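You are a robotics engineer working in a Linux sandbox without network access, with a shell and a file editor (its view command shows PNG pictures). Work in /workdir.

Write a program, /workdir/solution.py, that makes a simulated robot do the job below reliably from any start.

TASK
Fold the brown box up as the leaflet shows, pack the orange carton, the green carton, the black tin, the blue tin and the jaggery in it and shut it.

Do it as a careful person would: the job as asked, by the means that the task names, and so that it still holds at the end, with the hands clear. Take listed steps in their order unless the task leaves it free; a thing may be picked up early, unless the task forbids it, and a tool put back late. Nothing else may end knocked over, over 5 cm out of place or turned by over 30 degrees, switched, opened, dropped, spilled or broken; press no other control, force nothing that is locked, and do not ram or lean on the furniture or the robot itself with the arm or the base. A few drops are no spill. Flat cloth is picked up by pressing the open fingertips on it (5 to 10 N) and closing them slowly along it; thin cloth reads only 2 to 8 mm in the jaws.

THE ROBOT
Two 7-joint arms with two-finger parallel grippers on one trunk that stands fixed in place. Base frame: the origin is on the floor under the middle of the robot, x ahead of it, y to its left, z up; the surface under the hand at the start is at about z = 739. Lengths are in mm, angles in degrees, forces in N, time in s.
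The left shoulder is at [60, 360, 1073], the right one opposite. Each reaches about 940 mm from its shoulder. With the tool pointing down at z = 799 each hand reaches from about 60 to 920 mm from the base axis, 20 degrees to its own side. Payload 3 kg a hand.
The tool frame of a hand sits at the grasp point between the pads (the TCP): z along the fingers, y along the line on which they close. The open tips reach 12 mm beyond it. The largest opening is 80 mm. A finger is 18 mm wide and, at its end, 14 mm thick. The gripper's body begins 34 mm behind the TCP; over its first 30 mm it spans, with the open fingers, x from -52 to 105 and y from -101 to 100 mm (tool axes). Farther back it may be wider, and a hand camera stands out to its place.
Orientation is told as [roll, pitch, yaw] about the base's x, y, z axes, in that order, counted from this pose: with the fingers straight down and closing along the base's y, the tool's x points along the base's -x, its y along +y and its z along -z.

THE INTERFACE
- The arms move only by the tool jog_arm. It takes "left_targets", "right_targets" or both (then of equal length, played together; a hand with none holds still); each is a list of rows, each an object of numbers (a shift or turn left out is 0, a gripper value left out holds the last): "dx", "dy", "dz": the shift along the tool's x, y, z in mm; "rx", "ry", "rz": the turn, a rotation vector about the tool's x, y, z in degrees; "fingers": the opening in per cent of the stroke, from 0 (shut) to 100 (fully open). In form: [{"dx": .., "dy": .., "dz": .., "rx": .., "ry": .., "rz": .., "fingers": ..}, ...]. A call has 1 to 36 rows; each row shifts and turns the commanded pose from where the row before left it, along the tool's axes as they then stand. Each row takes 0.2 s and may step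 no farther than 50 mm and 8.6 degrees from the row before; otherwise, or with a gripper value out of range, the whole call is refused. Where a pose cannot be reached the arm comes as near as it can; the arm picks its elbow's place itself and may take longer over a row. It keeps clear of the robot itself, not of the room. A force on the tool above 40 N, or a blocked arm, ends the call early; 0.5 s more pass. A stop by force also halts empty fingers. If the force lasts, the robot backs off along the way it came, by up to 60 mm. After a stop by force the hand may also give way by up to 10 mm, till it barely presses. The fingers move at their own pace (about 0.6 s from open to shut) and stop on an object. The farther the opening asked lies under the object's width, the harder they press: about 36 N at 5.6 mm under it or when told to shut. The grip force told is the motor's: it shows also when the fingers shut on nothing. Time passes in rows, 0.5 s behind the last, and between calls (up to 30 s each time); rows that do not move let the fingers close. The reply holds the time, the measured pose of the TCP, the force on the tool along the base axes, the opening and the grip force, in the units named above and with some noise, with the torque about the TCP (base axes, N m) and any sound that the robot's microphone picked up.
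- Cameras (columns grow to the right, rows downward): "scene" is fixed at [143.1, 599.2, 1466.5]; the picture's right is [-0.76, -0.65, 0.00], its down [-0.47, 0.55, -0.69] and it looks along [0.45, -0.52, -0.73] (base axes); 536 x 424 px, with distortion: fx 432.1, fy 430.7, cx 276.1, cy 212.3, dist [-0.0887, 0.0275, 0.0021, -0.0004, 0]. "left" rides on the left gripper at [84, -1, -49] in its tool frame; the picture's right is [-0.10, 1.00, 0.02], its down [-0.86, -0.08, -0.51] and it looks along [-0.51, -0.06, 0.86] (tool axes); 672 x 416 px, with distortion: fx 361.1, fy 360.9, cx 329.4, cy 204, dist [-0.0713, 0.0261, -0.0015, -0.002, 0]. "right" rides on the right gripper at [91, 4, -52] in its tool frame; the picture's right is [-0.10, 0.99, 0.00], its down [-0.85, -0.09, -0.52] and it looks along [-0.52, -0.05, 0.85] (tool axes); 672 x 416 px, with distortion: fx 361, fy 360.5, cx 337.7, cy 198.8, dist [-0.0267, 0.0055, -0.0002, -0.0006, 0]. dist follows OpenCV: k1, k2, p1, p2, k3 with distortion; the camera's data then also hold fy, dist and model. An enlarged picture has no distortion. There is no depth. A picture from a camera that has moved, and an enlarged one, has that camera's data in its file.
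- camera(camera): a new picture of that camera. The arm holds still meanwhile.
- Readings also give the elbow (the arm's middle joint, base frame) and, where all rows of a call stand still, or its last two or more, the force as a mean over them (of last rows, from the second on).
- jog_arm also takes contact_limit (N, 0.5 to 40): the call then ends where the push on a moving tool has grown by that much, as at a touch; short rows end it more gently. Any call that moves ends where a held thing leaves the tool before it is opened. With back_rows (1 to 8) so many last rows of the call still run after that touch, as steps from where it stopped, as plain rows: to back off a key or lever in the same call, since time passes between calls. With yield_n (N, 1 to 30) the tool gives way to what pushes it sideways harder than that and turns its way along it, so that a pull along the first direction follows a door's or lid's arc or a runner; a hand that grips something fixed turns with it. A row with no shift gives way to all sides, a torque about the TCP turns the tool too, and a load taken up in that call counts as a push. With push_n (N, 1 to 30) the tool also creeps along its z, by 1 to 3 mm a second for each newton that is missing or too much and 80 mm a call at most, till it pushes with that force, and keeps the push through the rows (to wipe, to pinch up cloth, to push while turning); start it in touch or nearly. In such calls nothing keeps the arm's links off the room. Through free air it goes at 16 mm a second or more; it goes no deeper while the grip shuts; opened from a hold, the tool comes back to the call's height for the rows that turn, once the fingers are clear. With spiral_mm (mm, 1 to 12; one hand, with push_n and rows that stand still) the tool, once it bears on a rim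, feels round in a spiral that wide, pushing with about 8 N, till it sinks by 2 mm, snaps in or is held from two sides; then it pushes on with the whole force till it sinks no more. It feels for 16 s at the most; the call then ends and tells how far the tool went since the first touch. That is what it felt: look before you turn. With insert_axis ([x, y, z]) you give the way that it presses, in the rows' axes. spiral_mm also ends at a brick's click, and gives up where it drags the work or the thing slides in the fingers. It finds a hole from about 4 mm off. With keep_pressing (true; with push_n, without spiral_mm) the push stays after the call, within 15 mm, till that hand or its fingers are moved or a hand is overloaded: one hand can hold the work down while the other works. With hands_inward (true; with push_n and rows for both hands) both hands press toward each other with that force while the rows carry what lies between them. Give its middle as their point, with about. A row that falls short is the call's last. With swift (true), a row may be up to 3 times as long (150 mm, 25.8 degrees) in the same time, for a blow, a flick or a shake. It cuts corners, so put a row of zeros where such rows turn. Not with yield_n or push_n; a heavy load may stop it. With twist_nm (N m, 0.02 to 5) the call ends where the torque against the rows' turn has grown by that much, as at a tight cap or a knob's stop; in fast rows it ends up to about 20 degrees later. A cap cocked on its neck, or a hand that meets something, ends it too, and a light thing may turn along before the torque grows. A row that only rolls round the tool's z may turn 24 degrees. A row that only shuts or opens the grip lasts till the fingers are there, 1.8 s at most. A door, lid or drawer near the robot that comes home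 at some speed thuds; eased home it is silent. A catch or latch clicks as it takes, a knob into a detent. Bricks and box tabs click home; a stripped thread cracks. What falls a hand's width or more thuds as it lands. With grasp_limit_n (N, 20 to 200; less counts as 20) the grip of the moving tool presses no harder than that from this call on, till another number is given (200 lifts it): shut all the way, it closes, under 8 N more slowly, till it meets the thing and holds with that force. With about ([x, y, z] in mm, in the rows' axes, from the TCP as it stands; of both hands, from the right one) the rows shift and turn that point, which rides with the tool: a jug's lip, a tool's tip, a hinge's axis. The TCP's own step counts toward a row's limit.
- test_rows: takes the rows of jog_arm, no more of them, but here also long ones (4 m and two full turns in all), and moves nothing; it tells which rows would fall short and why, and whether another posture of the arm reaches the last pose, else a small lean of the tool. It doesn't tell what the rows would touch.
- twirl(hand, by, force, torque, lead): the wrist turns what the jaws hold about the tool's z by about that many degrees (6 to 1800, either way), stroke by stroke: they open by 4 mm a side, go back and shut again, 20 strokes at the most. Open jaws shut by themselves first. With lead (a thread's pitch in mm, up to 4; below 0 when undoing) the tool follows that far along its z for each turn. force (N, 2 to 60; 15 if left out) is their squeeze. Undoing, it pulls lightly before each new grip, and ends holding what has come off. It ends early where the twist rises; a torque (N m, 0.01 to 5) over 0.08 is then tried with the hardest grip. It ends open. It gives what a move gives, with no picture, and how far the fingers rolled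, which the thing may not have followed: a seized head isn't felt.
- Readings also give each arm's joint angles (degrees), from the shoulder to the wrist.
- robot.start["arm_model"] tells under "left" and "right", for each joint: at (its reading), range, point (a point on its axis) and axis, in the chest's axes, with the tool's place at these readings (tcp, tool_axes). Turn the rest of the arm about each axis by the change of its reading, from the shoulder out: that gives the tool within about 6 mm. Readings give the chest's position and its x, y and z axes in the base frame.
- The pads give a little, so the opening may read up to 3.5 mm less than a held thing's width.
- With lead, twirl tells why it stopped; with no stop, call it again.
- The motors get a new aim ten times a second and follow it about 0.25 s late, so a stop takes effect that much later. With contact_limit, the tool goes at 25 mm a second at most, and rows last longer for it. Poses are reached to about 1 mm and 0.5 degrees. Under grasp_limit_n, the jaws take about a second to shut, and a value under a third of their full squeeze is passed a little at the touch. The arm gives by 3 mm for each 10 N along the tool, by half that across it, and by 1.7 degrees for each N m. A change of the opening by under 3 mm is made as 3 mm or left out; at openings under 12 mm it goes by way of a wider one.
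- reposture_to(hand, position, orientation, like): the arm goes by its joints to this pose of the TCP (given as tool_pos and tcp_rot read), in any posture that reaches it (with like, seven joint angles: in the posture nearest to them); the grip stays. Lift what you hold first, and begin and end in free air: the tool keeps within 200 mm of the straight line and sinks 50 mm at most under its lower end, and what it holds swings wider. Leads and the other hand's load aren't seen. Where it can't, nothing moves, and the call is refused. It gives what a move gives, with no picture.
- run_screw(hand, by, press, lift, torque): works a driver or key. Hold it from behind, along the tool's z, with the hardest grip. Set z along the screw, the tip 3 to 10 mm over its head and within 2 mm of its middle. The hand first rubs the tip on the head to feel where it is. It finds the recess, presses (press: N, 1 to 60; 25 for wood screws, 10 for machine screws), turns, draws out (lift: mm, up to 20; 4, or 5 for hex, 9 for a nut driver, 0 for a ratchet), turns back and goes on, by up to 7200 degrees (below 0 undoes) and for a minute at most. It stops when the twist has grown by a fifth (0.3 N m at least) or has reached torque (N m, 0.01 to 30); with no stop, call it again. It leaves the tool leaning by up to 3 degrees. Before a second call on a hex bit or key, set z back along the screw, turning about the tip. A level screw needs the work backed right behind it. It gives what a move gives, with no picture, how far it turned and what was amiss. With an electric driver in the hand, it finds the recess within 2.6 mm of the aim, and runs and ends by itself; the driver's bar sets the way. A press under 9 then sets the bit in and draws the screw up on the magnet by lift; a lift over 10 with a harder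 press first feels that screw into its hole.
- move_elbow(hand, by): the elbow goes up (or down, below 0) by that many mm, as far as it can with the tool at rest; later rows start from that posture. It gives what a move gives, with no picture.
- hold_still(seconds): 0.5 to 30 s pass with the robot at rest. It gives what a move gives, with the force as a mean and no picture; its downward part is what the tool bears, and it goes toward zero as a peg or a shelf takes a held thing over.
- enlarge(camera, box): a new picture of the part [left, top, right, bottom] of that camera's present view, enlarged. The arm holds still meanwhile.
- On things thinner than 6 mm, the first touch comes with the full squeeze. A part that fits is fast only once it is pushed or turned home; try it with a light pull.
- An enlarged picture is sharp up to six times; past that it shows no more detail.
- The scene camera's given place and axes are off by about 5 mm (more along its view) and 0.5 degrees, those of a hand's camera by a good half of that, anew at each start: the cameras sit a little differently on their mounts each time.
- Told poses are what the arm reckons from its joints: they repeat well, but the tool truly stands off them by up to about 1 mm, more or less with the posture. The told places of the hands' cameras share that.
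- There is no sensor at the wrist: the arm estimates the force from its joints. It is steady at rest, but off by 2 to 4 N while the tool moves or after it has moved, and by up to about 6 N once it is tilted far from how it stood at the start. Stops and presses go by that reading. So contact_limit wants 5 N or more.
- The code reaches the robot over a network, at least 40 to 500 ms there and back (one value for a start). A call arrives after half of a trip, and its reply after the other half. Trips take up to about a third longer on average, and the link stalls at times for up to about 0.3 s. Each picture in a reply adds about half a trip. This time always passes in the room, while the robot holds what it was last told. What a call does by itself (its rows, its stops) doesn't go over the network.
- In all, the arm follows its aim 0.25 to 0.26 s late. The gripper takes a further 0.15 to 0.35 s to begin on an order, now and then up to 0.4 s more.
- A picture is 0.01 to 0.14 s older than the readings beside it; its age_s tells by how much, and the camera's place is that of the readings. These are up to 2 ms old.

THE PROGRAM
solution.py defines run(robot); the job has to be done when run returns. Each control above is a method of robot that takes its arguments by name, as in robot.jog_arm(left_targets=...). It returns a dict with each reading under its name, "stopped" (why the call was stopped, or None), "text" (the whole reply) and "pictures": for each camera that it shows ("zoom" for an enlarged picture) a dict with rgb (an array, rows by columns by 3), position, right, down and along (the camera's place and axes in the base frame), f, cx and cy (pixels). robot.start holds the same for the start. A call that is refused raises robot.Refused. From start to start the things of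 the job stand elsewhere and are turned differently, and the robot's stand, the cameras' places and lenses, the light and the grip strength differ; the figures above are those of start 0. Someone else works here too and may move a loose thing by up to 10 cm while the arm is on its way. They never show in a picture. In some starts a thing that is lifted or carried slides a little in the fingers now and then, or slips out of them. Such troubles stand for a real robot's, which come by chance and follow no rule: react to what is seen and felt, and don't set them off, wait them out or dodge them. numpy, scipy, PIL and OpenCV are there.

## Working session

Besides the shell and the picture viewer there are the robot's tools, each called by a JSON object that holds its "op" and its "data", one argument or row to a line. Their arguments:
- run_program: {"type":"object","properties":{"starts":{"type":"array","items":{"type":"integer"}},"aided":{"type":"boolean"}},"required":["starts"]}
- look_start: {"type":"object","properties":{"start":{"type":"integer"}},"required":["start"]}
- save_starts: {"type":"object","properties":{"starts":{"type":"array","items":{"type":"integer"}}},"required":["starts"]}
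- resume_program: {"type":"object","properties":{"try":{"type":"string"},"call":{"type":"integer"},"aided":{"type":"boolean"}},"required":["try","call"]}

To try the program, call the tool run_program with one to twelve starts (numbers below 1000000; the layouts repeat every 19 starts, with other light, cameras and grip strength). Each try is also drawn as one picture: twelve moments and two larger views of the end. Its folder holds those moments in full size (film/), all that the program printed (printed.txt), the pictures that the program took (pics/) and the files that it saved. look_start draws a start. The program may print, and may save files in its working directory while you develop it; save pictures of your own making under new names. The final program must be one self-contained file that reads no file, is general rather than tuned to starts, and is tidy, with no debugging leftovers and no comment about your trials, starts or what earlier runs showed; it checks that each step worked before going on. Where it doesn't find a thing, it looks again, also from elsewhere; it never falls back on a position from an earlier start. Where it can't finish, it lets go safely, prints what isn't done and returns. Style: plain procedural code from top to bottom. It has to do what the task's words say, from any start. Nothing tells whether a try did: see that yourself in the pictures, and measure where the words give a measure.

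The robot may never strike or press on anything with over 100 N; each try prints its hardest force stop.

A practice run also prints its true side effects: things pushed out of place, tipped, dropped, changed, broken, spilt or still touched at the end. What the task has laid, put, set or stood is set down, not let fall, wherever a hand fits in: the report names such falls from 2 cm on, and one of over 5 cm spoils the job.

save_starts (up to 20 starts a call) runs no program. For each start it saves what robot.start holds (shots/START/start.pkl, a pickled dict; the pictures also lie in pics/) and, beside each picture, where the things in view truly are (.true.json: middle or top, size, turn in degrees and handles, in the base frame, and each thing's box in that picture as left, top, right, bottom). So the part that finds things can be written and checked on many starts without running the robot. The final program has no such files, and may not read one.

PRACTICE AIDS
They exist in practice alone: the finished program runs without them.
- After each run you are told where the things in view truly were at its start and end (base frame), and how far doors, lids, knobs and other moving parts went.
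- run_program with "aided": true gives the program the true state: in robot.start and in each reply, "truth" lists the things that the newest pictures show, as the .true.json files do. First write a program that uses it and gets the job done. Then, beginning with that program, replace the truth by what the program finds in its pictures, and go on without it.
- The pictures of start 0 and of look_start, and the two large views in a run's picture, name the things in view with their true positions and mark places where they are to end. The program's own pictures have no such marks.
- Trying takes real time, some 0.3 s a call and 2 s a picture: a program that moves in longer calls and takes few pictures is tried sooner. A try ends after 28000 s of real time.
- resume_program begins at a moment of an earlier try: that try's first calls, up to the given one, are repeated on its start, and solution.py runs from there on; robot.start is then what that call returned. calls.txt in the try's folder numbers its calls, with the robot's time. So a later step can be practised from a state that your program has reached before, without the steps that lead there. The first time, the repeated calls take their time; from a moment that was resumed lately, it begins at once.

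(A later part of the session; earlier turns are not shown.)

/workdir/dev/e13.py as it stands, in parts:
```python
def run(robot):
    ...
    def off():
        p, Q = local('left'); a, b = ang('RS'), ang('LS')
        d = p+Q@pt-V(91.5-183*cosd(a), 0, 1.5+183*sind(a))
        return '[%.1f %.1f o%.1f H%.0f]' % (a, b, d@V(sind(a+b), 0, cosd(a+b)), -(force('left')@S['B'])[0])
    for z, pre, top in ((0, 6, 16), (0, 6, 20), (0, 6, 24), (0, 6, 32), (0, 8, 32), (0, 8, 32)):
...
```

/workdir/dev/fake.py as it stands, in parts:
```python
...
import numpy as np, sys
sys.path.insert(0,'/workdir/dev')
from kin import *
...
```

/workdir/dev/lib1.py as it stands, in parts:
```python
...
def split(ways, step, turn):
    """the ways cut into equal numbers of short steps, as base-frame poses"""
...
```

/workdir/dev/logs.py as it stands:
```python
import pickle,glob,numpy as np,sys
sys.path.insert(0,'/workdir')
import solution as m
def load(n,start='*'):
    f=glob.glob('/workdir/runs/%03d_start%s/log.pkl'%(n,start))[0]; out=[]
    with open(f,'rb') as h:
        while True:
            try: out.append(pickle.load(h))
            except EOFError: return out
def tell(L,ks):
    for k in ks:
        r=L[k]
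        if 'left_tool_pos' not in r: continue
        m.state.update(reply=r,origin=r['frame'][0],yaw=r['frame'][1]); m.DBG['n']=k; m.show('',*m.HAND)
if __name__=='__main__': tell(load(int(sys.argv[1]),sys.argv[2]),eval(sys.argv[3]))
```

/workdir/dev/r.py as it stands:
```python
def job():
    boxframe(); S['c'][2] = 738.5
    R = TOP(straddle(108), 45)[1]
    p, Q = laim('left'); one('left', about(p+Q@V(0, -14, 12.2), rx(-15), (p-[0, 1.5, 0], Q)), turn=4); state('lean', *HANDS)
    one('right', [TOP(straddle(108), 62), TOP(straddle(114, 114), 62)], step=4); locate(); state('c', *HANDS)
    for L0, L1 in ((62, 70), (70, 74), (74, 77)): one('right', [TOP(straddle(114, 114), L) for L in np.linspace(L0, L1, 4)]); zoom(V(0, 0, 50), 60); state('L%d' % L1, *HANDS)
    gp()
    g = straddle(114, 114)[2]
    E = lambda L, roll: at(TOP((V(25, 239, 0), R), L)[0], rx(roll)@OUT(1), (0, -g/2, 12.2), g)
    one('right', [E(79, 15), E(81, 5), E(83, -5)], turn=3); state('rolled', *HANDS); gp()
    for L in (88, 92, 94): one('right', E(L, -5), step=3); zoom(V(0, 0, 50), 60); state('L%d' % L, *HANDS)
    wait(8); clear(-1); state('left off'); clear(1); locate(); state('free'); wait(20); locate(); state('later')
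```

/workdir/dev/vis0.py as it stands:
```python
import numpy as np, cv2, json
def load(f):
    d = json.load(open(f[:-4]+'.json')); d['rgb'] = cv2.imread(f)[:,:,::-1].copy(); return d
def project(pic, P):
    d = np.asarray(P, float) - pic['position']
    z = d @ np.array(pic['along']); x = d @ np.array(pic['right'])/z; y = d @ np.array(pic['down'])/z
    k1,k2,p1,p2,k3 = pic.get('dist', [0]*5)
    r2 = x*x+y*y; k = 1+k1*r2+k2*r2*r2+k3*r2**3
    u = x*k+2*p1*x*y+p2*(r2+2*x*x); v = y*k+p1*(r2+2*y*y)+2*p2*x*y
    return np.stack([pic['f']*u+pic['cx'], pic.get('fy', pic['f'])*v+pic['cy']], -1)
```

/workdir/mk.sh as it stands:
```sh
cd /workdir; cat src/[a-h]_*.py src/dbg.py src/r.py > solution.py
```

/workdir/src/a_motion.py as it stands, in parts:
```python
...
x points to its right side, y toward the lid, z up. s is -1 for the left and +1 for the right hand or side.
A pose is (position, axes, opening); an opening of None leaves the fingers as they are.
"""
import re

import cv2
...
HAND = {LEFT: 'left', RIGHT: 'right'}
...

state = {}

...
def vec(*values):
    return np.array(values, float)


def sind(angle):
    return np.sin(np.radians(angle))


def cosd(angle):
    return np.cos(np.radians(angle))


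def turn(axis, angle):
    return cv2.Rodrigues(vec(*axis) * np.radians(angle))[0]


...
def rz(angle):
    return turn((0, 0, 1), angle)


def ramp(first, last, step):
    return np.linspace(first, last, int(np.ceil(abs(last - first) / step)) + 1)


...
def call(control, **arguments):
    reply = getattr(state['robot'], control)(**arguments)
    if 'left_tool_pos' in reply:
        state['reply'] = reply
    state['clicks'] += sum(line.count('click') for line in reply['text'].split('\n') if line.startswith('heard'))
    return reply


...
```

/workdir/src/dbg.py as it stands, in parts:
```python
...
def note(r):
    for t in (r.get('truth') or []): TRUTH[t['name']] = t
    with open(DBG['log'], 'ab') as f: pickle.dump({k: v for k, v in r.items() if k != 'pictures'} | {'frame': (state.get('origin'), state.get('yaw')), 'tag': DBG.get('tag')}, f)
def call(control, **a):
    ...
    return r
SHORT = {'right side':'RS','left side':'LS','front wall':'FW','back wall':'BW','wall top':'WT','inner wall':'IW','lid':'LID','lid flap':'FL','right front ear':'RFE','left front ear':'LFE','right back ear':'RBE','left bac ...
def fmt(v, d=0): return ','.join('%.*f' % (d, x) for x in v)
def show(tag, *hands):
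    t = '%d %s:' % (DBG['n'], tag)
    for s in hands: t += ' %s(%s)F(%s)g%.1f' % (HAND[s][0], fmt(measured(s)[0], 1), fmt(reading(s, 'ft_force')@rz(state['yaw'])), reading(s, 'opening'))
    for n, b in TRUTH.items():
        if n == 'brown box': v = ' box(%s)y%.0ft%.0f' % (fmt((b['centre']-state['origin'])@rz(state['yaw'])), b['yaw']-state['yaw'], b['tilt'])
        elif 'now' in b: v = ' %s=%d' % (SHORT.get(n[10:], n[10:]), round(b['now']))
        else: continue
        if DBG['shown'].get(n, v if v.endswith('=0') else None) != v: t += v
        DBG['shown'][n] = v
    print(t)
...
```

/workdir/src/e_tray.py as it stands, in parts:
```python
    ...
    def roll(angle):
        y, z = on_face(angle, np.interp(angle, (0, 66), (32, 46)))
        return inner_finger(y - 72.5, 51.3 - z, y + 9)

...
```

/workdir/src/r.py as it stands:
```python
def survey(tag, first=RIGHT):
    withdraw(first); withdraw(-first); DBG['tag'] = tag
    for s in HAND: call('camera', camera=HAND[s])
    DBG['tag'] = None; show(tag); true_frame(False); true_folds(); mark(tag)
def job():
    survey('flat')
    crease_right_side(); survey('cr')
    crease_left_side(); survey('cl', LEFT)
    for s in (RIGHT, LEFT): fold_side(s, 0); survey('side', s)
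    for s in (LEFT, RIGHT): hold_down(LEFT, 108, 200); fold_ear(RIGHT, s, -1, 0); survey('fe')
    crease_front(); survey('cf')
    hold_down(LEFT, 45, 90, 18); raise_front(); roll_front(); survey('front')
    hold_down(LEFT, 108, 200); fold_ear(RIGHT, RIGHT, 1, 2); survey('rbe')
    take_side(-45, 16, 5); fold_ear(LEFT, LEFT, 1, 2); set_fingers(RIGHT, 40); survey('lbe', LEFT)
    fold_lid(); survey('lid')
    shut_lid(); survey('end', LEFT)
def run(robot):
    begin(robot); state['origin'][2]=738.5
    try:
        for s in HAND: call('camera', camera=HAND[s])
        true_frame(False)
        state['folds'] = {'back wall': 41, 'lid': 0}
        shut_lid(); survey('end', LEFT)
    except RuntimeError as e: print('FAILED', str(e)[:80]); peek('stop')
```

View /workdir/pics/m.png

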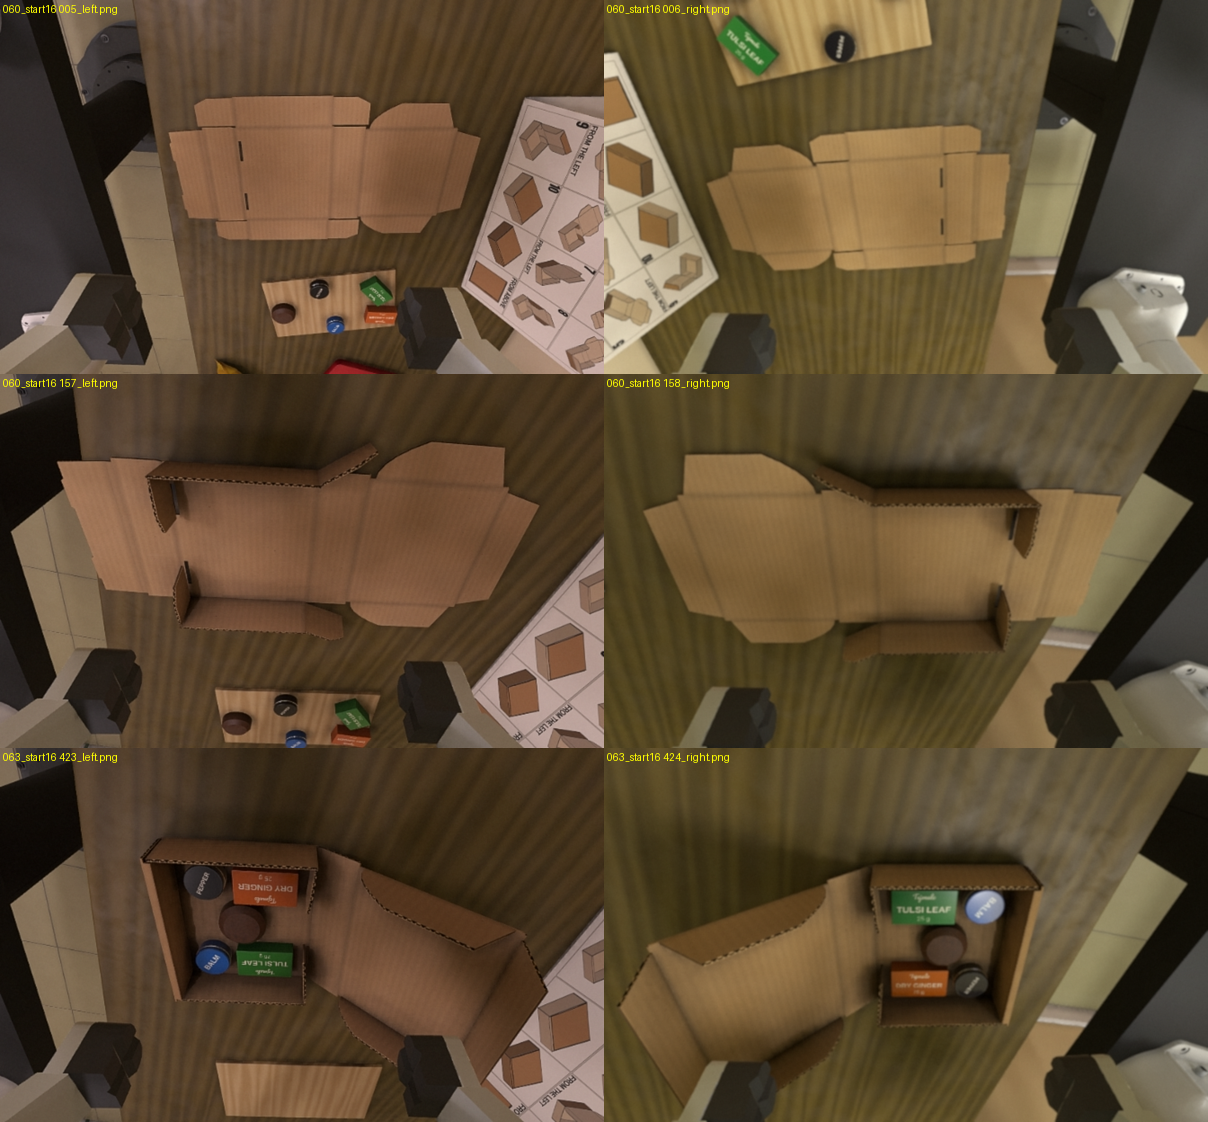

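```bash
cd /workdir; cat > src/b_vision.py <<'E'
# ---------------------------------------------------------------- pictures

def ridges(energy, across, along):
    """How strongly a line runs through each pixel, for each of DIRECTIONS directions."""
    y, x = np.mgrid[-9:10, -9:10]
    maps = []
    for angle in np.arange(DIRECTIONS) * 180 / DIRECTIONS:
        side = (y * cosd(angle) - x * sind(angle)) / across
        bell = np.exp(-(side ** 2 + ((x * cosd(angle) + y * sind(angle)) / along) ** 2) / 2)
        kernel = bell * ((side ** 2 * bell).sum() / bell.sum() - side ** 2)
        maps.append(cv2.filter2D(energy, -1, kernel / kernel[kernel > 0].sum()))
    return np.maximum(maps, 0)


def direction_of(tangents):
    return np.rint(np.arctan2(tangents[..., 1], tangents[..., 0]) / np.pi * DIRECTIONS).astype(int) % DIRECTIONS


def as_view(camera, picture):
    view = dict(picture, camera=camera, rgb=np.asarray(picture['rgb'], np.float32))
    shades = cv2.GaussianBlur(np.log(view['rgb'] + 25), (0, 0), 0.6)
    slopes = cv2.Sobel(shades, -1, 1, 0) ** 2 + cv2.Sobel(shades, -1, 0, 1) ** 2
    view['energy'] = np.sqrt(slopes.mean(axis=2)) / 8
    view['ridges'] = ridges(view['energy'], 1.8, 4)
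    return view


def photograph(camera):
    return as_view(camera, call('camera', camera=camera)['pictures'][camera])


def camera_pose(view):
    """The camera's place and axes, corrected for how it truly sits on its mount."""
    error = state['mounts'].get(view['camera'], np.zeros(6))
    axes = np.array([view['right'], view['down'], view['along']], float).T
    return view['position'] + axes @ error[:3], axes @ turn(error[3:], 1)


def project(view, points):
    """Columns and rows of points in the base frame; far outside the picture for what lies beside or behind the camera."""
    eye, axes = camera_pose(view)
    local = (points - eye) @ axes
    x, y = (local[..., k] / np.maximum(local[..., 2], 1) for k in (0, 1))
    k1, k2, p1, p2, k3 = view.get('dist', np.zeros(5))
    r2 = np.minimum(x * x + y * y, 2)
    stretch = 1 + r2 * (k1 + r2 * (k2 + r2 * k3))
    return np.stack([view['cx'] + view['f'] * (x * stretch + 2 * p1 * x * y + p2 * (r2 + 2 * x * x)),
                     view['cy'] + view.get('fy', view['f']) * (y * stretch + 2 * p2 * x * y + p1 * (r2 + 2 * y * y))], axis=-1)


def in_picture(view, pixels):
    return ((pixels > 5) & (pixels < np.array(view['energy'].shape[::-1]) - 6)).all(axis=-1)


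def level_grid(middle, z, cells, pitch):
    """Points of a level square in the base frame; its columns run along x and its rows along y."""
    rows, columns = np.mgrid[-cells:cells + 1, -cells:cells + 1] * pitch
    return np.stack([middle[0] + columns, middle[1] + rows, np.full(rows.shape, z)], axis=-1)


def from_above(view, image, grid, outside=0):
    pixels = np.clip(project(view, grid), -100, 5000).astype(np.float32)
    return cv2.remap(image, pixels, None, cv2.INTER_LINEAR, borderValue=(outside,) * 3)


def certainty(ridge):
    return ridge ** 2 / (ridge ** 2 + FAINT_EDGE ** 2)


def edge_profiles(view, points, tangents, offsets):
    """The pixels of an edge's points, the picture's directions across it and the ridge at some offsets across it."""
    pixels = project(view, points)
    along = project(view, points + tangents) - pixels
    across = along[:, ::-1] * (-1, 1) / (np.linalg.norm(along, axis=1, keepdims=True) + 1e-9)
    spots = pixels[:, None] + across[:, None] * np.asarray(offsets)[:, None]
    layers = np.broadcast_to(direction_of(along)[:, None], spots.shape[:2])
    return pixels, across, ndimage.map_coordinates(view['ridges'], [layers, spots[..., 1], spots[..., 0]], order=1)


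# ---------------------------------------------------------------- the box's shape

def cut_pattern():
    """Each panel's parent and its outline on the flat blank, which begins and ends on its crease."""
    def mirrored(*half):
        return list(half) + [(-x, y) for x, y in half[::-1]]

    panels = {'floor': (None, mirrored((91.5, -79), (91.5, 79))),
              'front wall': ('floor', mirrored((93, -79), (93, -128.8))),
              'wall top': ('front wall', mirrored((90, -128.8), (90, -135.3))),
              'inner wall': ('wall top', mirrored((88.5, -135.3), (88.5, -183.6), (68, -183.6), (68, -186.5), (33.5, -186.5), (33.5, -183.6))),
              'back wall': ('floor', mirrored((91.3, 79), (91.3, 129.2))),
              'lid': ('back wall', mirrored((87, 129.2), (87, 277.3))),
              'lid flap': ('lid', mirrored((81, 277.3), (69.7, 318.5)))}
    wing = np.array([(87, 137), (94, 138), (103, 143.5), (111.5, 152), (120, 165), (128, 182.5), (128, 255), (87, 271)])
    ear = np.array([(94.5, 75.8), (94.5, 135), (129.7, 135), (139.4, 116), (139.4, 75.8)])
    for s, side in HAND.items():
        panels[side + ' side'] = 'floor', np.array([(91.5, -75.8), (141.7, -75.8), (141.7, 75.8), (91.5, 75.8)]) * (s, 1)
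        panels[side + ' front ear'] = side + ' side', ear * (s, -1)
        panels[side + ' back ear'] = side + ' side', ear * (s, 1)
        panels[side + ' lid wing'] = 'lid', wing * (s, 1)
    return {name: (parent, np.array([(x, y, 1.5) for x, y in outline])) for name, (parent, outline) in panels.items()}


def chart_cell(points):
    """Where points of the flat blank lie in its chart of half millimetres."""
    return np.clip(np.rint(points[..., :2] * 2 + 400), 0, 1099).astype(np.int32)


@functools.cache
def box_model():
    """The panels with their creases, a chart that tells the panel at each point, and points along all edges."""
    panels, chart, edges = [], np.full((1100, 1100), 255, np.uint8), []
    for index, (name, (parent, outline)) in enumerate(cut_pattern().items()):
        cv2.fillPoly(chart, [chart_cell(outline)], index)
        sense = np.sign(cv2.contourArea(outline[:, :2].astype(np.float32), oriented=True))
        for k, (first, last) in enumerate(zip(np.roll(outline, 1, axis=0), outline)):
            length = np.linalg.norm(last - first)
            tangent, count = sense * (last - first) / length, int(length / 9)
            if k == 0:
                panels.append((name, parent, first, tangent))
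            edges += [(index, k == 0, first + (last - first) * (n + 0.5) / count, tangent) for n in range(count)]
    owner, crease, points, tangents = map(np.array, zip(*edges))
    beyond = chart_cell(points + np.cross(tangents, (0, 0, 0.8)))
    used = (owner > 0) & (crease | (chart[beyond[:, 1], beyond[:, 0]] == 255))
    return panels, chart, owner[used], crease[used], points[used], tangents[used]


def panel_frames(box):
    """The turn and the shift that take each panel from the flat blank to its place in the base frame."""
    frames = {None: (rz(box['yaw']), vec(box['x'], box['y'], box['z']))}
    for name, parent, pivot, axis in box_model()[0]:
        axes = frames[parent][0] @ turn(axis, box.get(name, 0))
        frames[name] = axes, frames[parent][1] + (frames[parent][0] - axes) @ pivot
    return map(np.array, zip(*list(frames.values())[1:]))


def box_edges(box, views):
    """For each view, the points and the directions of the box's edges as its camera sees them."""
    panels, _, owner, crease, flat, tangents = box_model()
    axes, shifts = panel_frames(box)
    half = vec(*[box.get(panel[0], 0) for panel in panels])[owner, None] / 2
    points = np.einsum('nij,nj->ni', axes[owner], flat) + shifts[owner]
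    tangents, normals = np.einsum('nij,nj->ni', axes[owner], tangents), axes[owner, :, 2]
    outwards = np.cross(tangents, normals)
    for view in views:
        rays = camera_pose(view)[0] - points
        near_face = np.sign((rays * normals).sum(axis=1)) * ((rays * outwards).sum(axis=1) < 0)
        yield points + 1.5 * np.where(crease[:, None], sind(half) * outwards - cosd(half) * normals, near_face[:, None] * normals), tangents


def showing(box, view, points):
    """Which of the edges' points are neither hidden by a panel nor on a crease too flat to show."""
    panels, chart, owner, crease = box_model()[:4]
    axes, shifts = panel_frames(box)
    starts = (points - shifts[:, None]) @ axes
    rays = (camera_pose(view)[0] - points) @ axes
    part = (1.5 - starts[..., 2]) / (rays[..., 2] + 1e-9)
    cells = chart_cell(starts + part[..., None] * rays)
    hidden = (part > 0.001) & (part < 1) & (chart[cells[..., 1], cells[..., 0]] == np.arange(len(panels))[:, None])
    bent = vec(*[box.get(panel[0], 0) for panel in panels])[owner] > 40
    return in_picture(view, project(view, points)) & ~hidden.any(axis=0) & (bent | ~crease)


def edge_marks(box, views):
    """How surely each edge point that should show is there in the pictures."""
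    marks = []
    for view, (points, tangents) in zip(views, box_edges(box, views)):
        seen = showing(box, view, points)
        marks.append(certainty((edge_profiles(view, points[seen], tangents[seen], (-1.5, 0, 1.5))[2] * (0.6, 1, 0.6)).max(axis=1)))
    return np.concatenate(marks)


def merit(box, views):
    return (edge_marks(box, views) - 0.35).sum()


def search_box(box, views, span, swing):
    """The place within span and the turn within swing at which the box's level edges match the pictures best."""
    pitch, rim = 2.5, 140
    cells = int(span / pitch)
    home = vec(box['x'], box['y'], box['z'])
    samples = []
    for view, (points, tangents) in zip(views, box_edges(box, views)):
        seen = (showing(box, view, points) | ~in_picture(view, project(view, points))) & (np.abs(tangents[:, 2]) < 0.4)
        levels = np.rint((points[:, 2] - home[2] - 2) / 8) * 8 + 2
        for level in np.unique(levels[seen]):
            chosen = seen & (levels == level)
            if chosen.sum() > 5:
                grid = level_grid(home, points[chosen, 2].mean(), cells + rim, pitch)
                maps = certainty(ridges(from_above(view, cv2.GaussianBlur(view['energy'], (0, 0), 1), grid), 1.4, 3))
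                samples.append((maps, points[chosen] - home, tangents[chosen]))
    best = -1, box
    for angle in ramp(-swing, swing, 1):
        score = np.zeros((2 * cells + 1, 2 * cells + 1), np.float32)
        for maps, offsets, tangents in samples:
            corners = np.rint(offsets @ rz(angle).T / pitch).astype(int) + rim
            for (column, row, _), direction in zip(corners, direction_of(tangents @ rz(angle).T)):
                score += maps[direction, row:row + len(score), column:column + len(score)]
        _, top, _, (column, row) = cv2.minMaxLoc(score)
        if top > best[0]:
            best = top, dict(box, x=home[0] + (column - cells) * pitch, y=home[1] + (row - cells) * pitch, yaw=box['yaw'] + angle)
    return best[1]


def fit_box(box, views, free, spans=(5, 3, 2), cameras=()):
    """Draws the box's edges onto those in the pictures by its free values, and by the named cameras' mounts."""
    def unpack(values):
        state['mounts'].update(zip(cameras, values[len(free):].reshape(-1, 6)))
        return dict(box, **dict(zip(free, values)))

    def misses(values):
        edges = box_edges(unpack(values), views)
        return np.concatenate([((project(view, points[seen]) - targets) * pull).sum(axis=1)
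                               for view, (points, _), (seen, targets, pull) in zip(views, edges, matches)] + [(values - usual) / leeway])

    values = np.concatenate([[box[name] for name in free]] + [state['mounts'].get(camera, np.zeros(6)) for camera in cameras])
    usual = np.r_[values[:len(free)], np.zeros(6 * len(cameras))]
    leeway = np.r_[np.full(len(free), 6), (8, 8, 8, 1, 1, 1) * len(cameras)]
    for span in spans:
        offsets, matches, guess = ramp(-span, span, 0.25), [], unpack(values)
        for view, (points, tangents) in zip(views, box_edges(guess, views)):
            seen = showing(guess, view, points)
            pixels, across, profiles = edge_profiles(view, points[seen], tangents[seen], offsets)
            peaks = profiles.max(axis=1, keepdims=True)
            crests = np.maximum(profiles - 0.7 * peaks, 1e-9)
            weights = certainty(peaks) * (peaks > profiles[:, [0, -1]].max(axis=1, keepdims=True))
            matches.append((seen, pixels + across * (crests @ offsets / crests.sum(axis=1))[:, None], across * weights))
        values = least_squares(misses, values, loss='cauchy', f_scale=span / 3, x_scale=leeway, max_nfev=8).x
    return unpack(values)


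E
python - <<'E'
s=open('/workdir/src/a_motion.py').read()
s=s.replace("import re\n","import functools\nimport re\n").replace("state = {}","DIRECTIONS = 12\nFAINT_EDGE = 0.012\n\nstate = {'mounts': {}}")
open('/workdir/src/a_motion.py','w').write(s)
E
sh mk.sh; python -V
cat > dev/vt.py <<'E'
import sys; sys.path.insert(0,'/workdir/dev')
from logs import *
import vis0, cv2, time
FOLDS=[p[0] for p in m.box_model()[0][1:]]
def shots(n,start='*'):
    """(tag, camera, view, truth so far, reply) for each camera call"""
    L=load(n,start); d=glob.glob('/workdir/runs/%03d_start%s'%(n,start))[0]
    fs=[f for f in sorted(glob.glob(d+'/pics/*.png')) if 'zoom' not in f]; T={}; out=[]
    cams=[r for r in L[1:] if r.get('shot')] if any('shot' in r for r in L) else None
    pics=[(f,vis0.load(f)) for f in fs]
    return L,pics
def true_box(T):
    b=T['brown box']; box=dict(x=b['centre'][0],y=b['centre'][1],z=b['centre'][2]-1.5,yaw=b['yaw'])
    box.update({n:T.get('brown box '+n,{}).get('now',0) for n in FOLDS}); return box
def draw(box,views,k=1):
    out=[]
    for v,(P,t) in zip(views,m.box_edges(box,views)):
        im=cv2.resize(v['rgb'][:,:,::-1].astype(np.uint8),None,fx=k,fy=k,interpolation=cv2.INTER_CUBIC); s=m.showing(box,v,P)
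        for (u,w),c in zip(m.project(v,P[s]),m.edge_marks(box,[v])): cv2.circle(im,(int((u+.5)*k*16-8),int((w+.5)*k*16-8)),18,(0,255*float(c),255*float(1-c)),-1,cv2.LINE_AA,4)
        out.append(im)
    return np.hstack(out)
E
python - <<'E'
import sys; sys.path.insert(0,'/workdir/dev')
from vt import *
L,pics=shots(60)
print([ (k,r['text'][:30],list(r)) for k,r in enumerate(L) if r['tag']=='flat'], [k for k in pics[3][1]])
E
```

```text
Python 3.13.15
[(16, 'taken', ['stopped', 'text', 'taken', 'truth', 'frame', 'tag']), (17, 'taken', ['stopped', 'text', 'taken', 'truth', 'frame', 'tag'])] ['position', 'right', 'down', 'along', 'f', 'cx', 'cy', 'fy', 'dist', 'model', 'age_s', 'rgb']
```

```bash
cd /workdir; python - <<'E'
s=open('dev/vt.py').read()
a=s.index('def shots'); b=s.index('def true_box')
s=s[:a]+'''def shots(n,start='*',T=None):
    """groups of pictures taken in a row: (tag, views, truth so far)"""
    L=load(n,start); d=glob.glob('/workdir/runs/%03d_start%s'%(n,start))[0]
    K=[k for k,r in enumerate(L) if k and 'taken' in r]
    fs=dict(zip(K,sorted(glob.glob(d+'/pics/*.png'),key=lambda f:int(f.split('/')[-1].split('_')[0]))[-len(K):])); T=dict(T or {}); out=[]
    for k,r in enumerate(L):
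        T.update({t['name']:t for t in r.get('truth') or []})
        if k in fs and 'zoom' not in fs[k]:
            if k-1 not in fs or not out: out.append([r['tag'],[],None])
            out[-1][1].append(m.as_view(fs[k][:-4].split('_')[-1],vis0.load(fs[k]))); out[-1][2]=dict(T)
    return out
def hands(V): return [v for v in V if v['camera']!='scene']
def diff(a,b,tol=2): return ' '.join('%s %.1f'%(k,a[k]-b[k]) for k in ('x','y','z','yaw'))+' |'+''.join(' %s %d/%d'%(m.SHORT[k],round(a[k]),round(b[k])) for k in FOLDS if abs(a[k]-b[k])>tol)
'''+s[b:]
open('dev/vt.py','w').write(s)
E
cat > /tmp/t.py <<'E'
import sys; sys.path.insert(0,'/workdir/dev')
from vt import *
G=shots(60); G+=[g for g in shots(63,T=G[-1][2]) if g[0]]
ims=[]
for tag,V,T in G:
    V=hands(V); tb=true_box(T); t0=time.time()
    b=m.search_box(dict(tb,x=tb['x']+40,y=tb['y']-30,yaw=tb['yaw']+8),V,110,25); t1=time.time()
    b=m.fit_box(b,V,['x','y','z','yaw']+FOLDS)
    print(tag,len(V),diff(b,tb),'| %.2f'%m.edge_marks(b,V).mean(),'%.1f %.1f'%(t1-t0,time.time()-t1))
    if tag in('cf','lid','end'): ims.append(draw(b,V))
cv2.imwrite('pics/m.png',np.vstack(ims))
E
OMP_NUM_THREADS=1 python /tmp/t.py
```

```text
None 3 x -48.8 y 44.4 z 4.2 yaw 5.9 | LS 4/0 LBE 2/0 RS 10/0 RBE -3/0 | 0.75 0.4 0.3
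flat 2 x -3.9 y -2.3 z 2.2 yaw -0.9 | LS 18/0 RS 6/0 RBE -5/0 RW 2/0 | 0.66 0.2 0.2
cr 2 x -7.2 y -2.2 z 2.7 yaw 0.0 | IW -3/0 LS 7/1 LBE 6/0 LW 4/0 RS 8/12 RBE -4/0 | 0.46 0.4 0.2
cl 2 x -5.7 y -5.8 z 2.7 yaw 1.1 | IW -2/0 BW 2/0 LID -2/0 LS 15/17 LBE 5/0 LW 4/1 RS 8/16 RBE -3/0 | 0.52 0.5 0.2
side 2 x 4.4 y -0.6 z 3.8 yaw 0.4 | FW -2/0 LS 13/17 LFE -4/0 LBE -5/0 | 0.53 0.6 0.2
side 2 x -3.6 y -7.8 z 1.9 yaw 1.1 | FW 10/0 WT -18/0 LS 83/92 RFE -17/-26 | 0.47 0.4 0.2
fe 2 x -3.9 y -6.8 z -1.0 yaw 0.5 | FW 2/0 BW 4/0 LID -4/0 LS 90/83 LBE -30/-32 RBE -30/-26 | 0.44 0.4 0.2
fe 2 x 3.2 y 3.0 z 1.8 yaw -0.4 | LS 91/83 RFE 95/91 RW -2/1 | 0.43 0.5 0.2
cf 2 x 2.7 y 3.6 z 0.7 yaw -0.7 | FW 23/19 WT -5/1 IW -10/0 BW 2/0 LID -2/0 LS 89/83 LBE -35/-32 RFE 96/90 RBE -19/-26 RW -1/1 | 0.40 0.6 0.1
front 1 x 5.3 y 3.6 z 2.1 yaw -0.3 | FW 95/90 IW 91/98 LW 3/0 RW -2/1 | 0.69 0.2 0.1
lid 1 x 3.4 y 5.2 z 1.8 yaw -0.3 | FW 97/90 IW 89/98 RS 93/91 RBE 91/94 | 0.74 0.2 0.2
end 2 x -0.7 y 1.6 z 3.9 yaw 0.0 | FW 93/90 WT 107/81 BW 84/88 LID 96/92 LS 94/91 RS 89/91 | 0.74 0.3 0.2Traceback (most recent call last):
  File "/tmp/t.py", line 11, in <module>
    cv2.imwrite('pics/m.png',np.vstack(ims))
                             ~~~~~~~~~^^^^^
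    return _nx.concatenate(arrs, 0, dtype=dtype, casting=casting)
           ~~~~~~~~~~~~~~~^^^^^^^^^^^^^^^^^^^^^^^^^^^^^^^^^^^^^^^
ValueError: all the input array dimensions except for the concatenation axis must match exactly, but along dimension 1, the array at index 0 has size 1344 and the array at index 1 has size 672
```

View /workdir/pics/m.png

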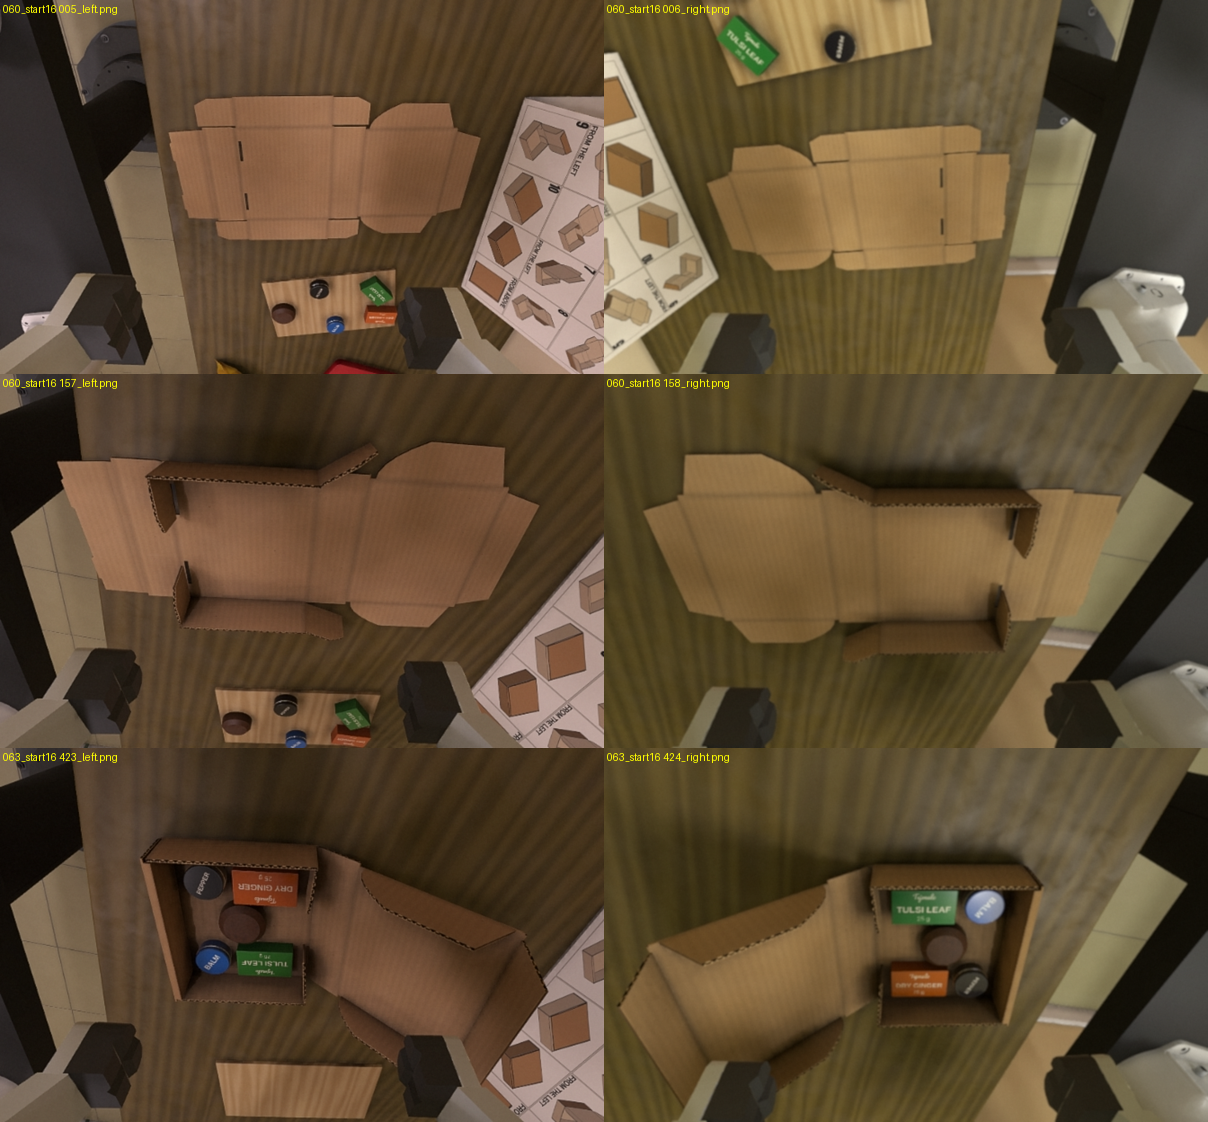

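```bash
cd /workdir; ls -la runs/06[03]_start16/log.pkl; python - <<'E'
s=open('dev/vt.py').read()
s=s.replace("sorted(glob.glob(d+'/pics/*.png'),key=lambda f:int(f.split('/')[-1].split('_')[0]))[-len(K):]","sorted(glob.glob(d+'/pics/*.png'),key=lambda f:int(f.split('/')[-1].split('_')[0]))[3 if glob.glob(d+'/pics/000_*') else 1:]")
open('dev/vt.py','w').write(s)
s=open('src/dbg.py').read()
s=s.replace("""    with open(DBG['log'], 'ab') as f: pickle.dump({k: v for k, v in r.items() if k != 'pictures'} |""","""    keep = ('taken', 'truth') if 'taken' in r else [k for k in r if k.endswith(('tool_pos', 'tcp_rot', 'ft_force', 'opening', 'stopped'))]
    with open(DBG['log'], 'ab') as f: pickle.dump({k: r.get(k) for k in keep} |""")
open('src/dbg.py','w').write(s)
E
sh mk.sh
cat > /tmp/t.py <<'E'
import sys; sys.path.insert(0,'/workdir/dev')
from vt import *
G=shots(60); G+=[g for g in shots(63,T=G[-1][2]) if g[0]]
print([(g[0],len(g[1])) for g in G])
# mounts from the true pose
V=hands(G[0][1]); tb=true_box(G[0][2]); m.fit_box(tb,V,[],(14,9,5,3,2,2),('left','right')); print(m.state['mounts'],m.edge_marks(tb,V).mean())
V=hands(G[1][1]); tb=true_box(G[1][2]); m.fit_box(tb,V,[],(14,9,5,3,2,2),('left','right')); print(m.state['mounts'],m.edge_marks(tb,V).mean())
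ims=[]
for tag,V,T in G:
    V=hands(V); tb=true_box(T); t0=time.time()
    b=m.search_box(dict(tb,x=tb['x']+40,y=tb['y']-30,yaw=tb['yaw']+8),V,110,25); t1=time.time()
    b=m.fit_box(b,V,['x','y','yaw']+FOLDS)
    print(tag,len(V),diff(b,tb),'| %.2f'%m.edge_marks(b,V).mean())
    if tag in('cf','lid','end'): ims.append(draw(b,V))
cv2.imwrite('pics/m.png',np.vstack(ims))
E
OMP_NUM_THREADS=1 python /tmp/t.py
```

```text
-rw-r--r-- 1 agent agent 1106205 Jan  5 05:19 runs/060_start16/log.pkl
-rw-r--r-- 1 agent agent  916228 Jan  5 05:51 runs/063_start16/log.pkl
[(None, 3), ('flat', 2), ('cr', 2), ('cl', 2), ('side', 2), ('side', 2), ('fe', 2), ('fe', 2), ('cf', 2), ('front', 2), ('rbe', 2), ('lbe', 2), ('packed', 1), ('packed', 2), ('end', 2)]
{'left': array([ 9.2, -4.3, -0.5, -0.1, -0. ,  0.1]), 'right': array([-3.3, -3.5,  1.2, -0.1,  0.6, -0.2])} 0.9655287450143766
{'left': array([ 8.4, -3.1,  0. ,  0.1, -0.2,  0.3]), 'right': array([-1.2, -5.2,  1.1, -0.2,  0.4,  0.1])} 0.9529994349118189
None 2 x -1.2 y -0.1 z 0.0 yaw -0.2 | | 0.96
flat 2 x 0.1 y -0.0 z 0.0 yaw -0.0 | | 0.95
cr 2 x -0.2 y 0.1 z 0.0 yaw -0.4 | | 0.95
cl 2 x -0.4 y 0.4 z 0.0 yaw -0.3 | | 0.95
side 2 x -0.5 y -0.0 z 0.0 yaw -0.2 | | 0.92
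side 2 x 0.3 y -0.2 z 0.0 yaw -0.2 | | 0.88
fe 2 x 0.8 y 0.1 z 0.0 yaw -0.5 | | 0.88
fe 2 x 0.6 y 0.8 z 0.0 yaw -0.5 | IW 2/0 | 0.89
cf 2 x 0.3 y 0.1 z 0.0 yaw -0.4 | IW 4/0 | 0.87
front 2 x 0.6 y 0.5 z 0.0 yaw -0.4 | WT 83/81 | 0.92
rbe 2 x 0.3 y 0.3 z 0.0 yaw -0.4 | WT 83/81 IW 96/98 | 0.91
lbe 2 x 0.4 y 0.5 z 0.0 yaw -0.4 | WT 84/81 IW 96/98 | 0.89
packed 1 x 1.2 y -2.2 z 0.0 yaw -0.3 | FL 47/49 RW 93/96 | 0.86
packed 2 x 1.6 y -1.5 z 0.0 yaw -0.1 | WT 86/81 IW 95/98 LBE 97/94 | 0.83
end 2 x 1.3 y 8.3 z 0.0 yaw -0.1 | FL 90/87 LS 93/91 | 0.70
```

View /workdir/pics/m.png

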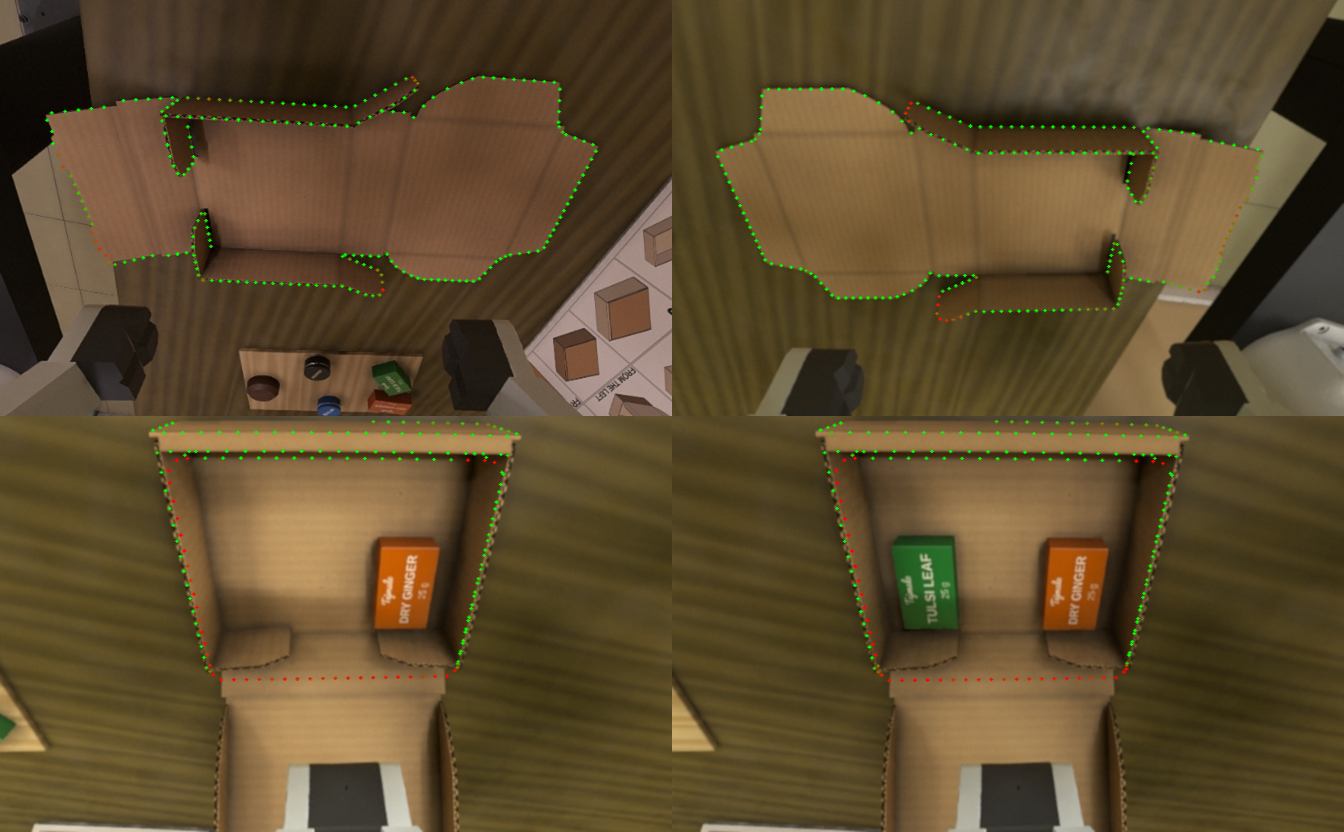

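View /workdir/pics/tops.png

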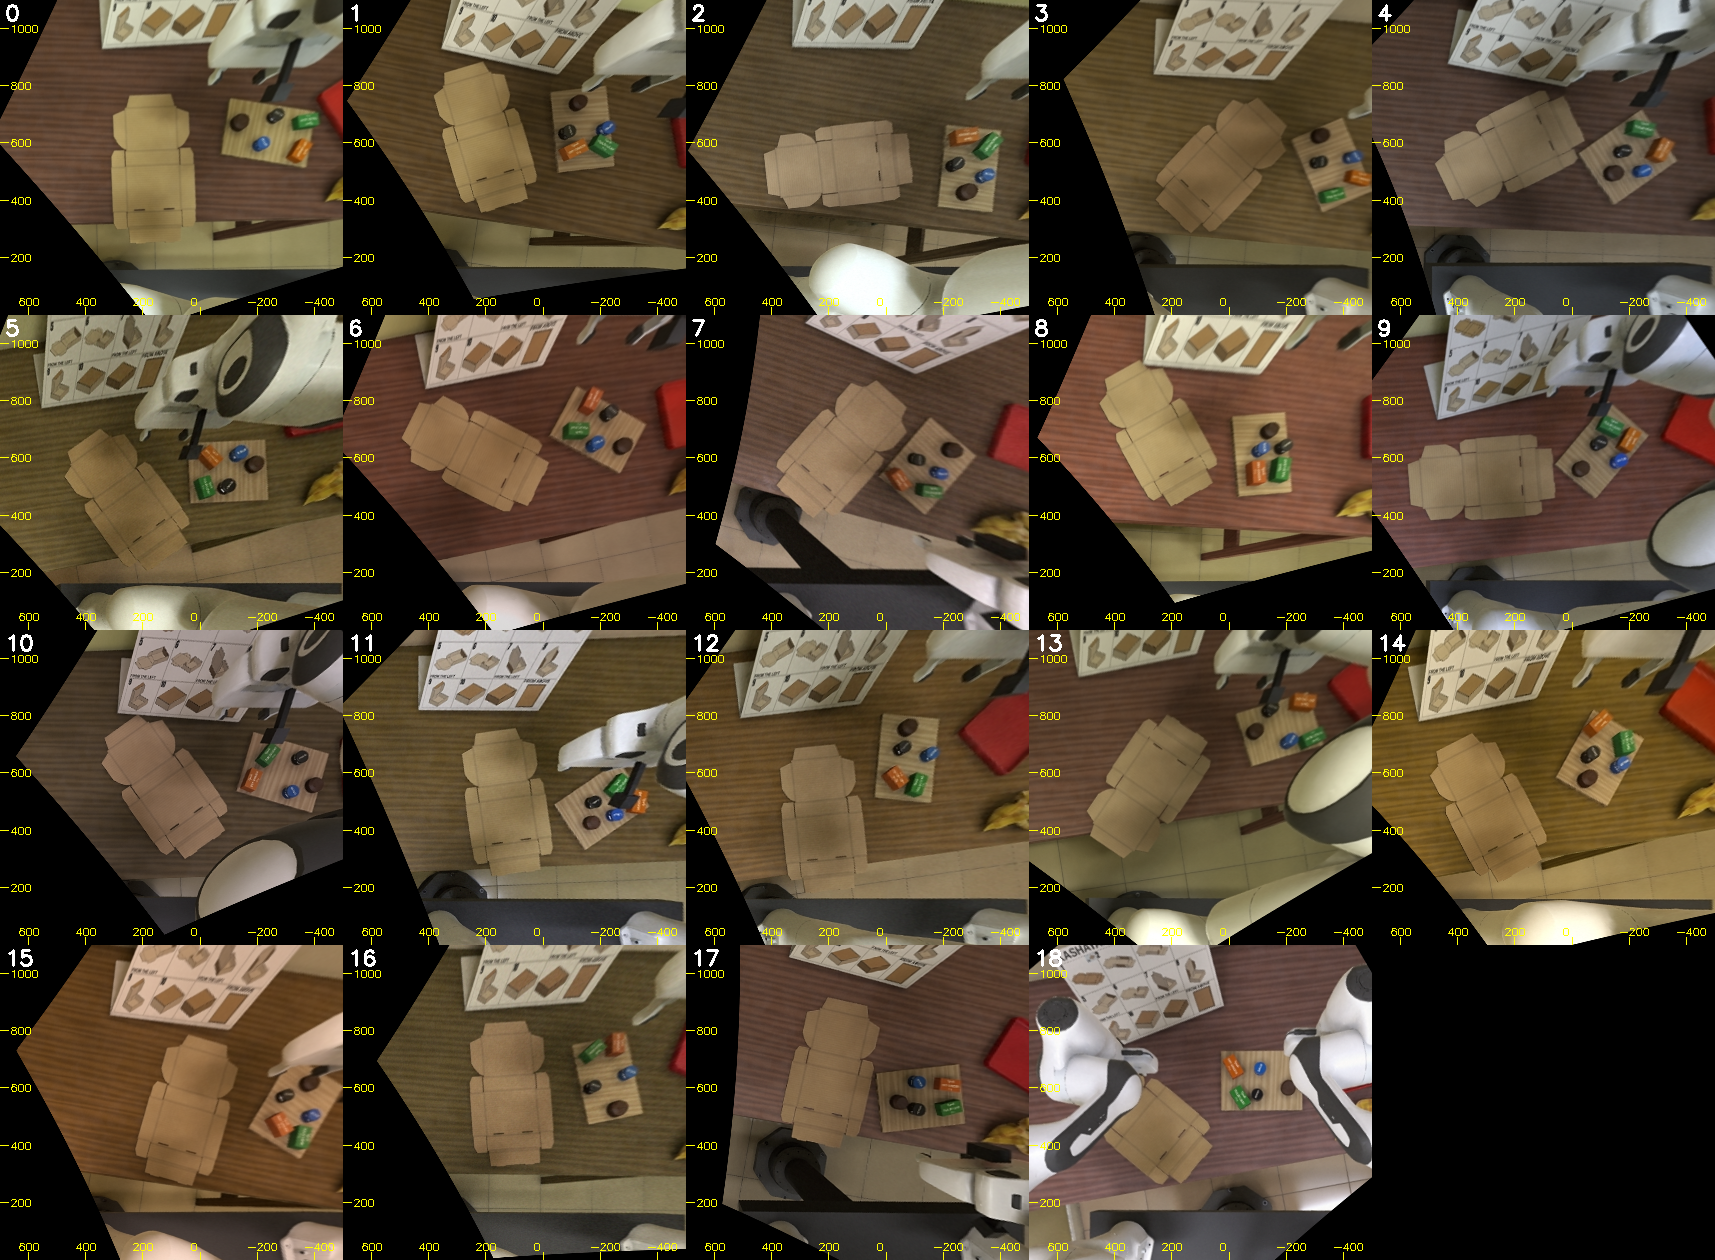

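```bash
cd /workdir; cat dev/top.py | head -20
```

```text
import sys, json, numpy as np, cv2
sys.path.insert(0,'dev')
from vis0 import *
def top(s, res=2.5):
    pic = load('shots/%d/pics/000_scene.png'%s)
    T = json.load(open('shots/%d/pics/000_scene.true.json'%s))
    T = T if isinstance(T, list) else T.get('things', T)
    b = [t for t in T if t['name']=='brown box'][0]
    z = b['centre'][2]-1.5
    xs = np.arange(1100, 0, -res); ys = np.arange(700, -500, -res)
    P = np.stack(np.broadcast_arrays(xs[:,None], ys[None,:], z), -1)
    uv = project(pic, P).astype(np.float32)
    im = cv2.remap(pic['rgb'], uv[...,0], uv[...,1], cv2.INTER_LINEAR)
    im = np.ascontiguousarray(im[...,::-1])
    for x in range(200, 1100, 200): cv2.line(im, (0,int((1100-x)/res)), (8,int((1100-x)/res)), (0,255,255)); cv2.putText(im, str(x), (10,int((1100-x)/res)+4), 0, 0.35, (0,255,255))
    for y in range(-400, 700, 200): cv2.line(im, (int((700-y)/res),im.shape[0]-8), (int((700-y)/res),im.shape[0]), (0,255,255)); cv2.putText(im, str(y), (int((700-y)/res)-10,im.shape[0]-10), 0, 0.35, (0,255,255))
    cv2.putText(im, str(s), (5,20), 0, 0.7, (255,255,255), 2)
    return im
if __name__ == '__main__':
    ims = [top(s, 3.5) for s in range(19)] ; ims.append(ims[0]*0)
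```

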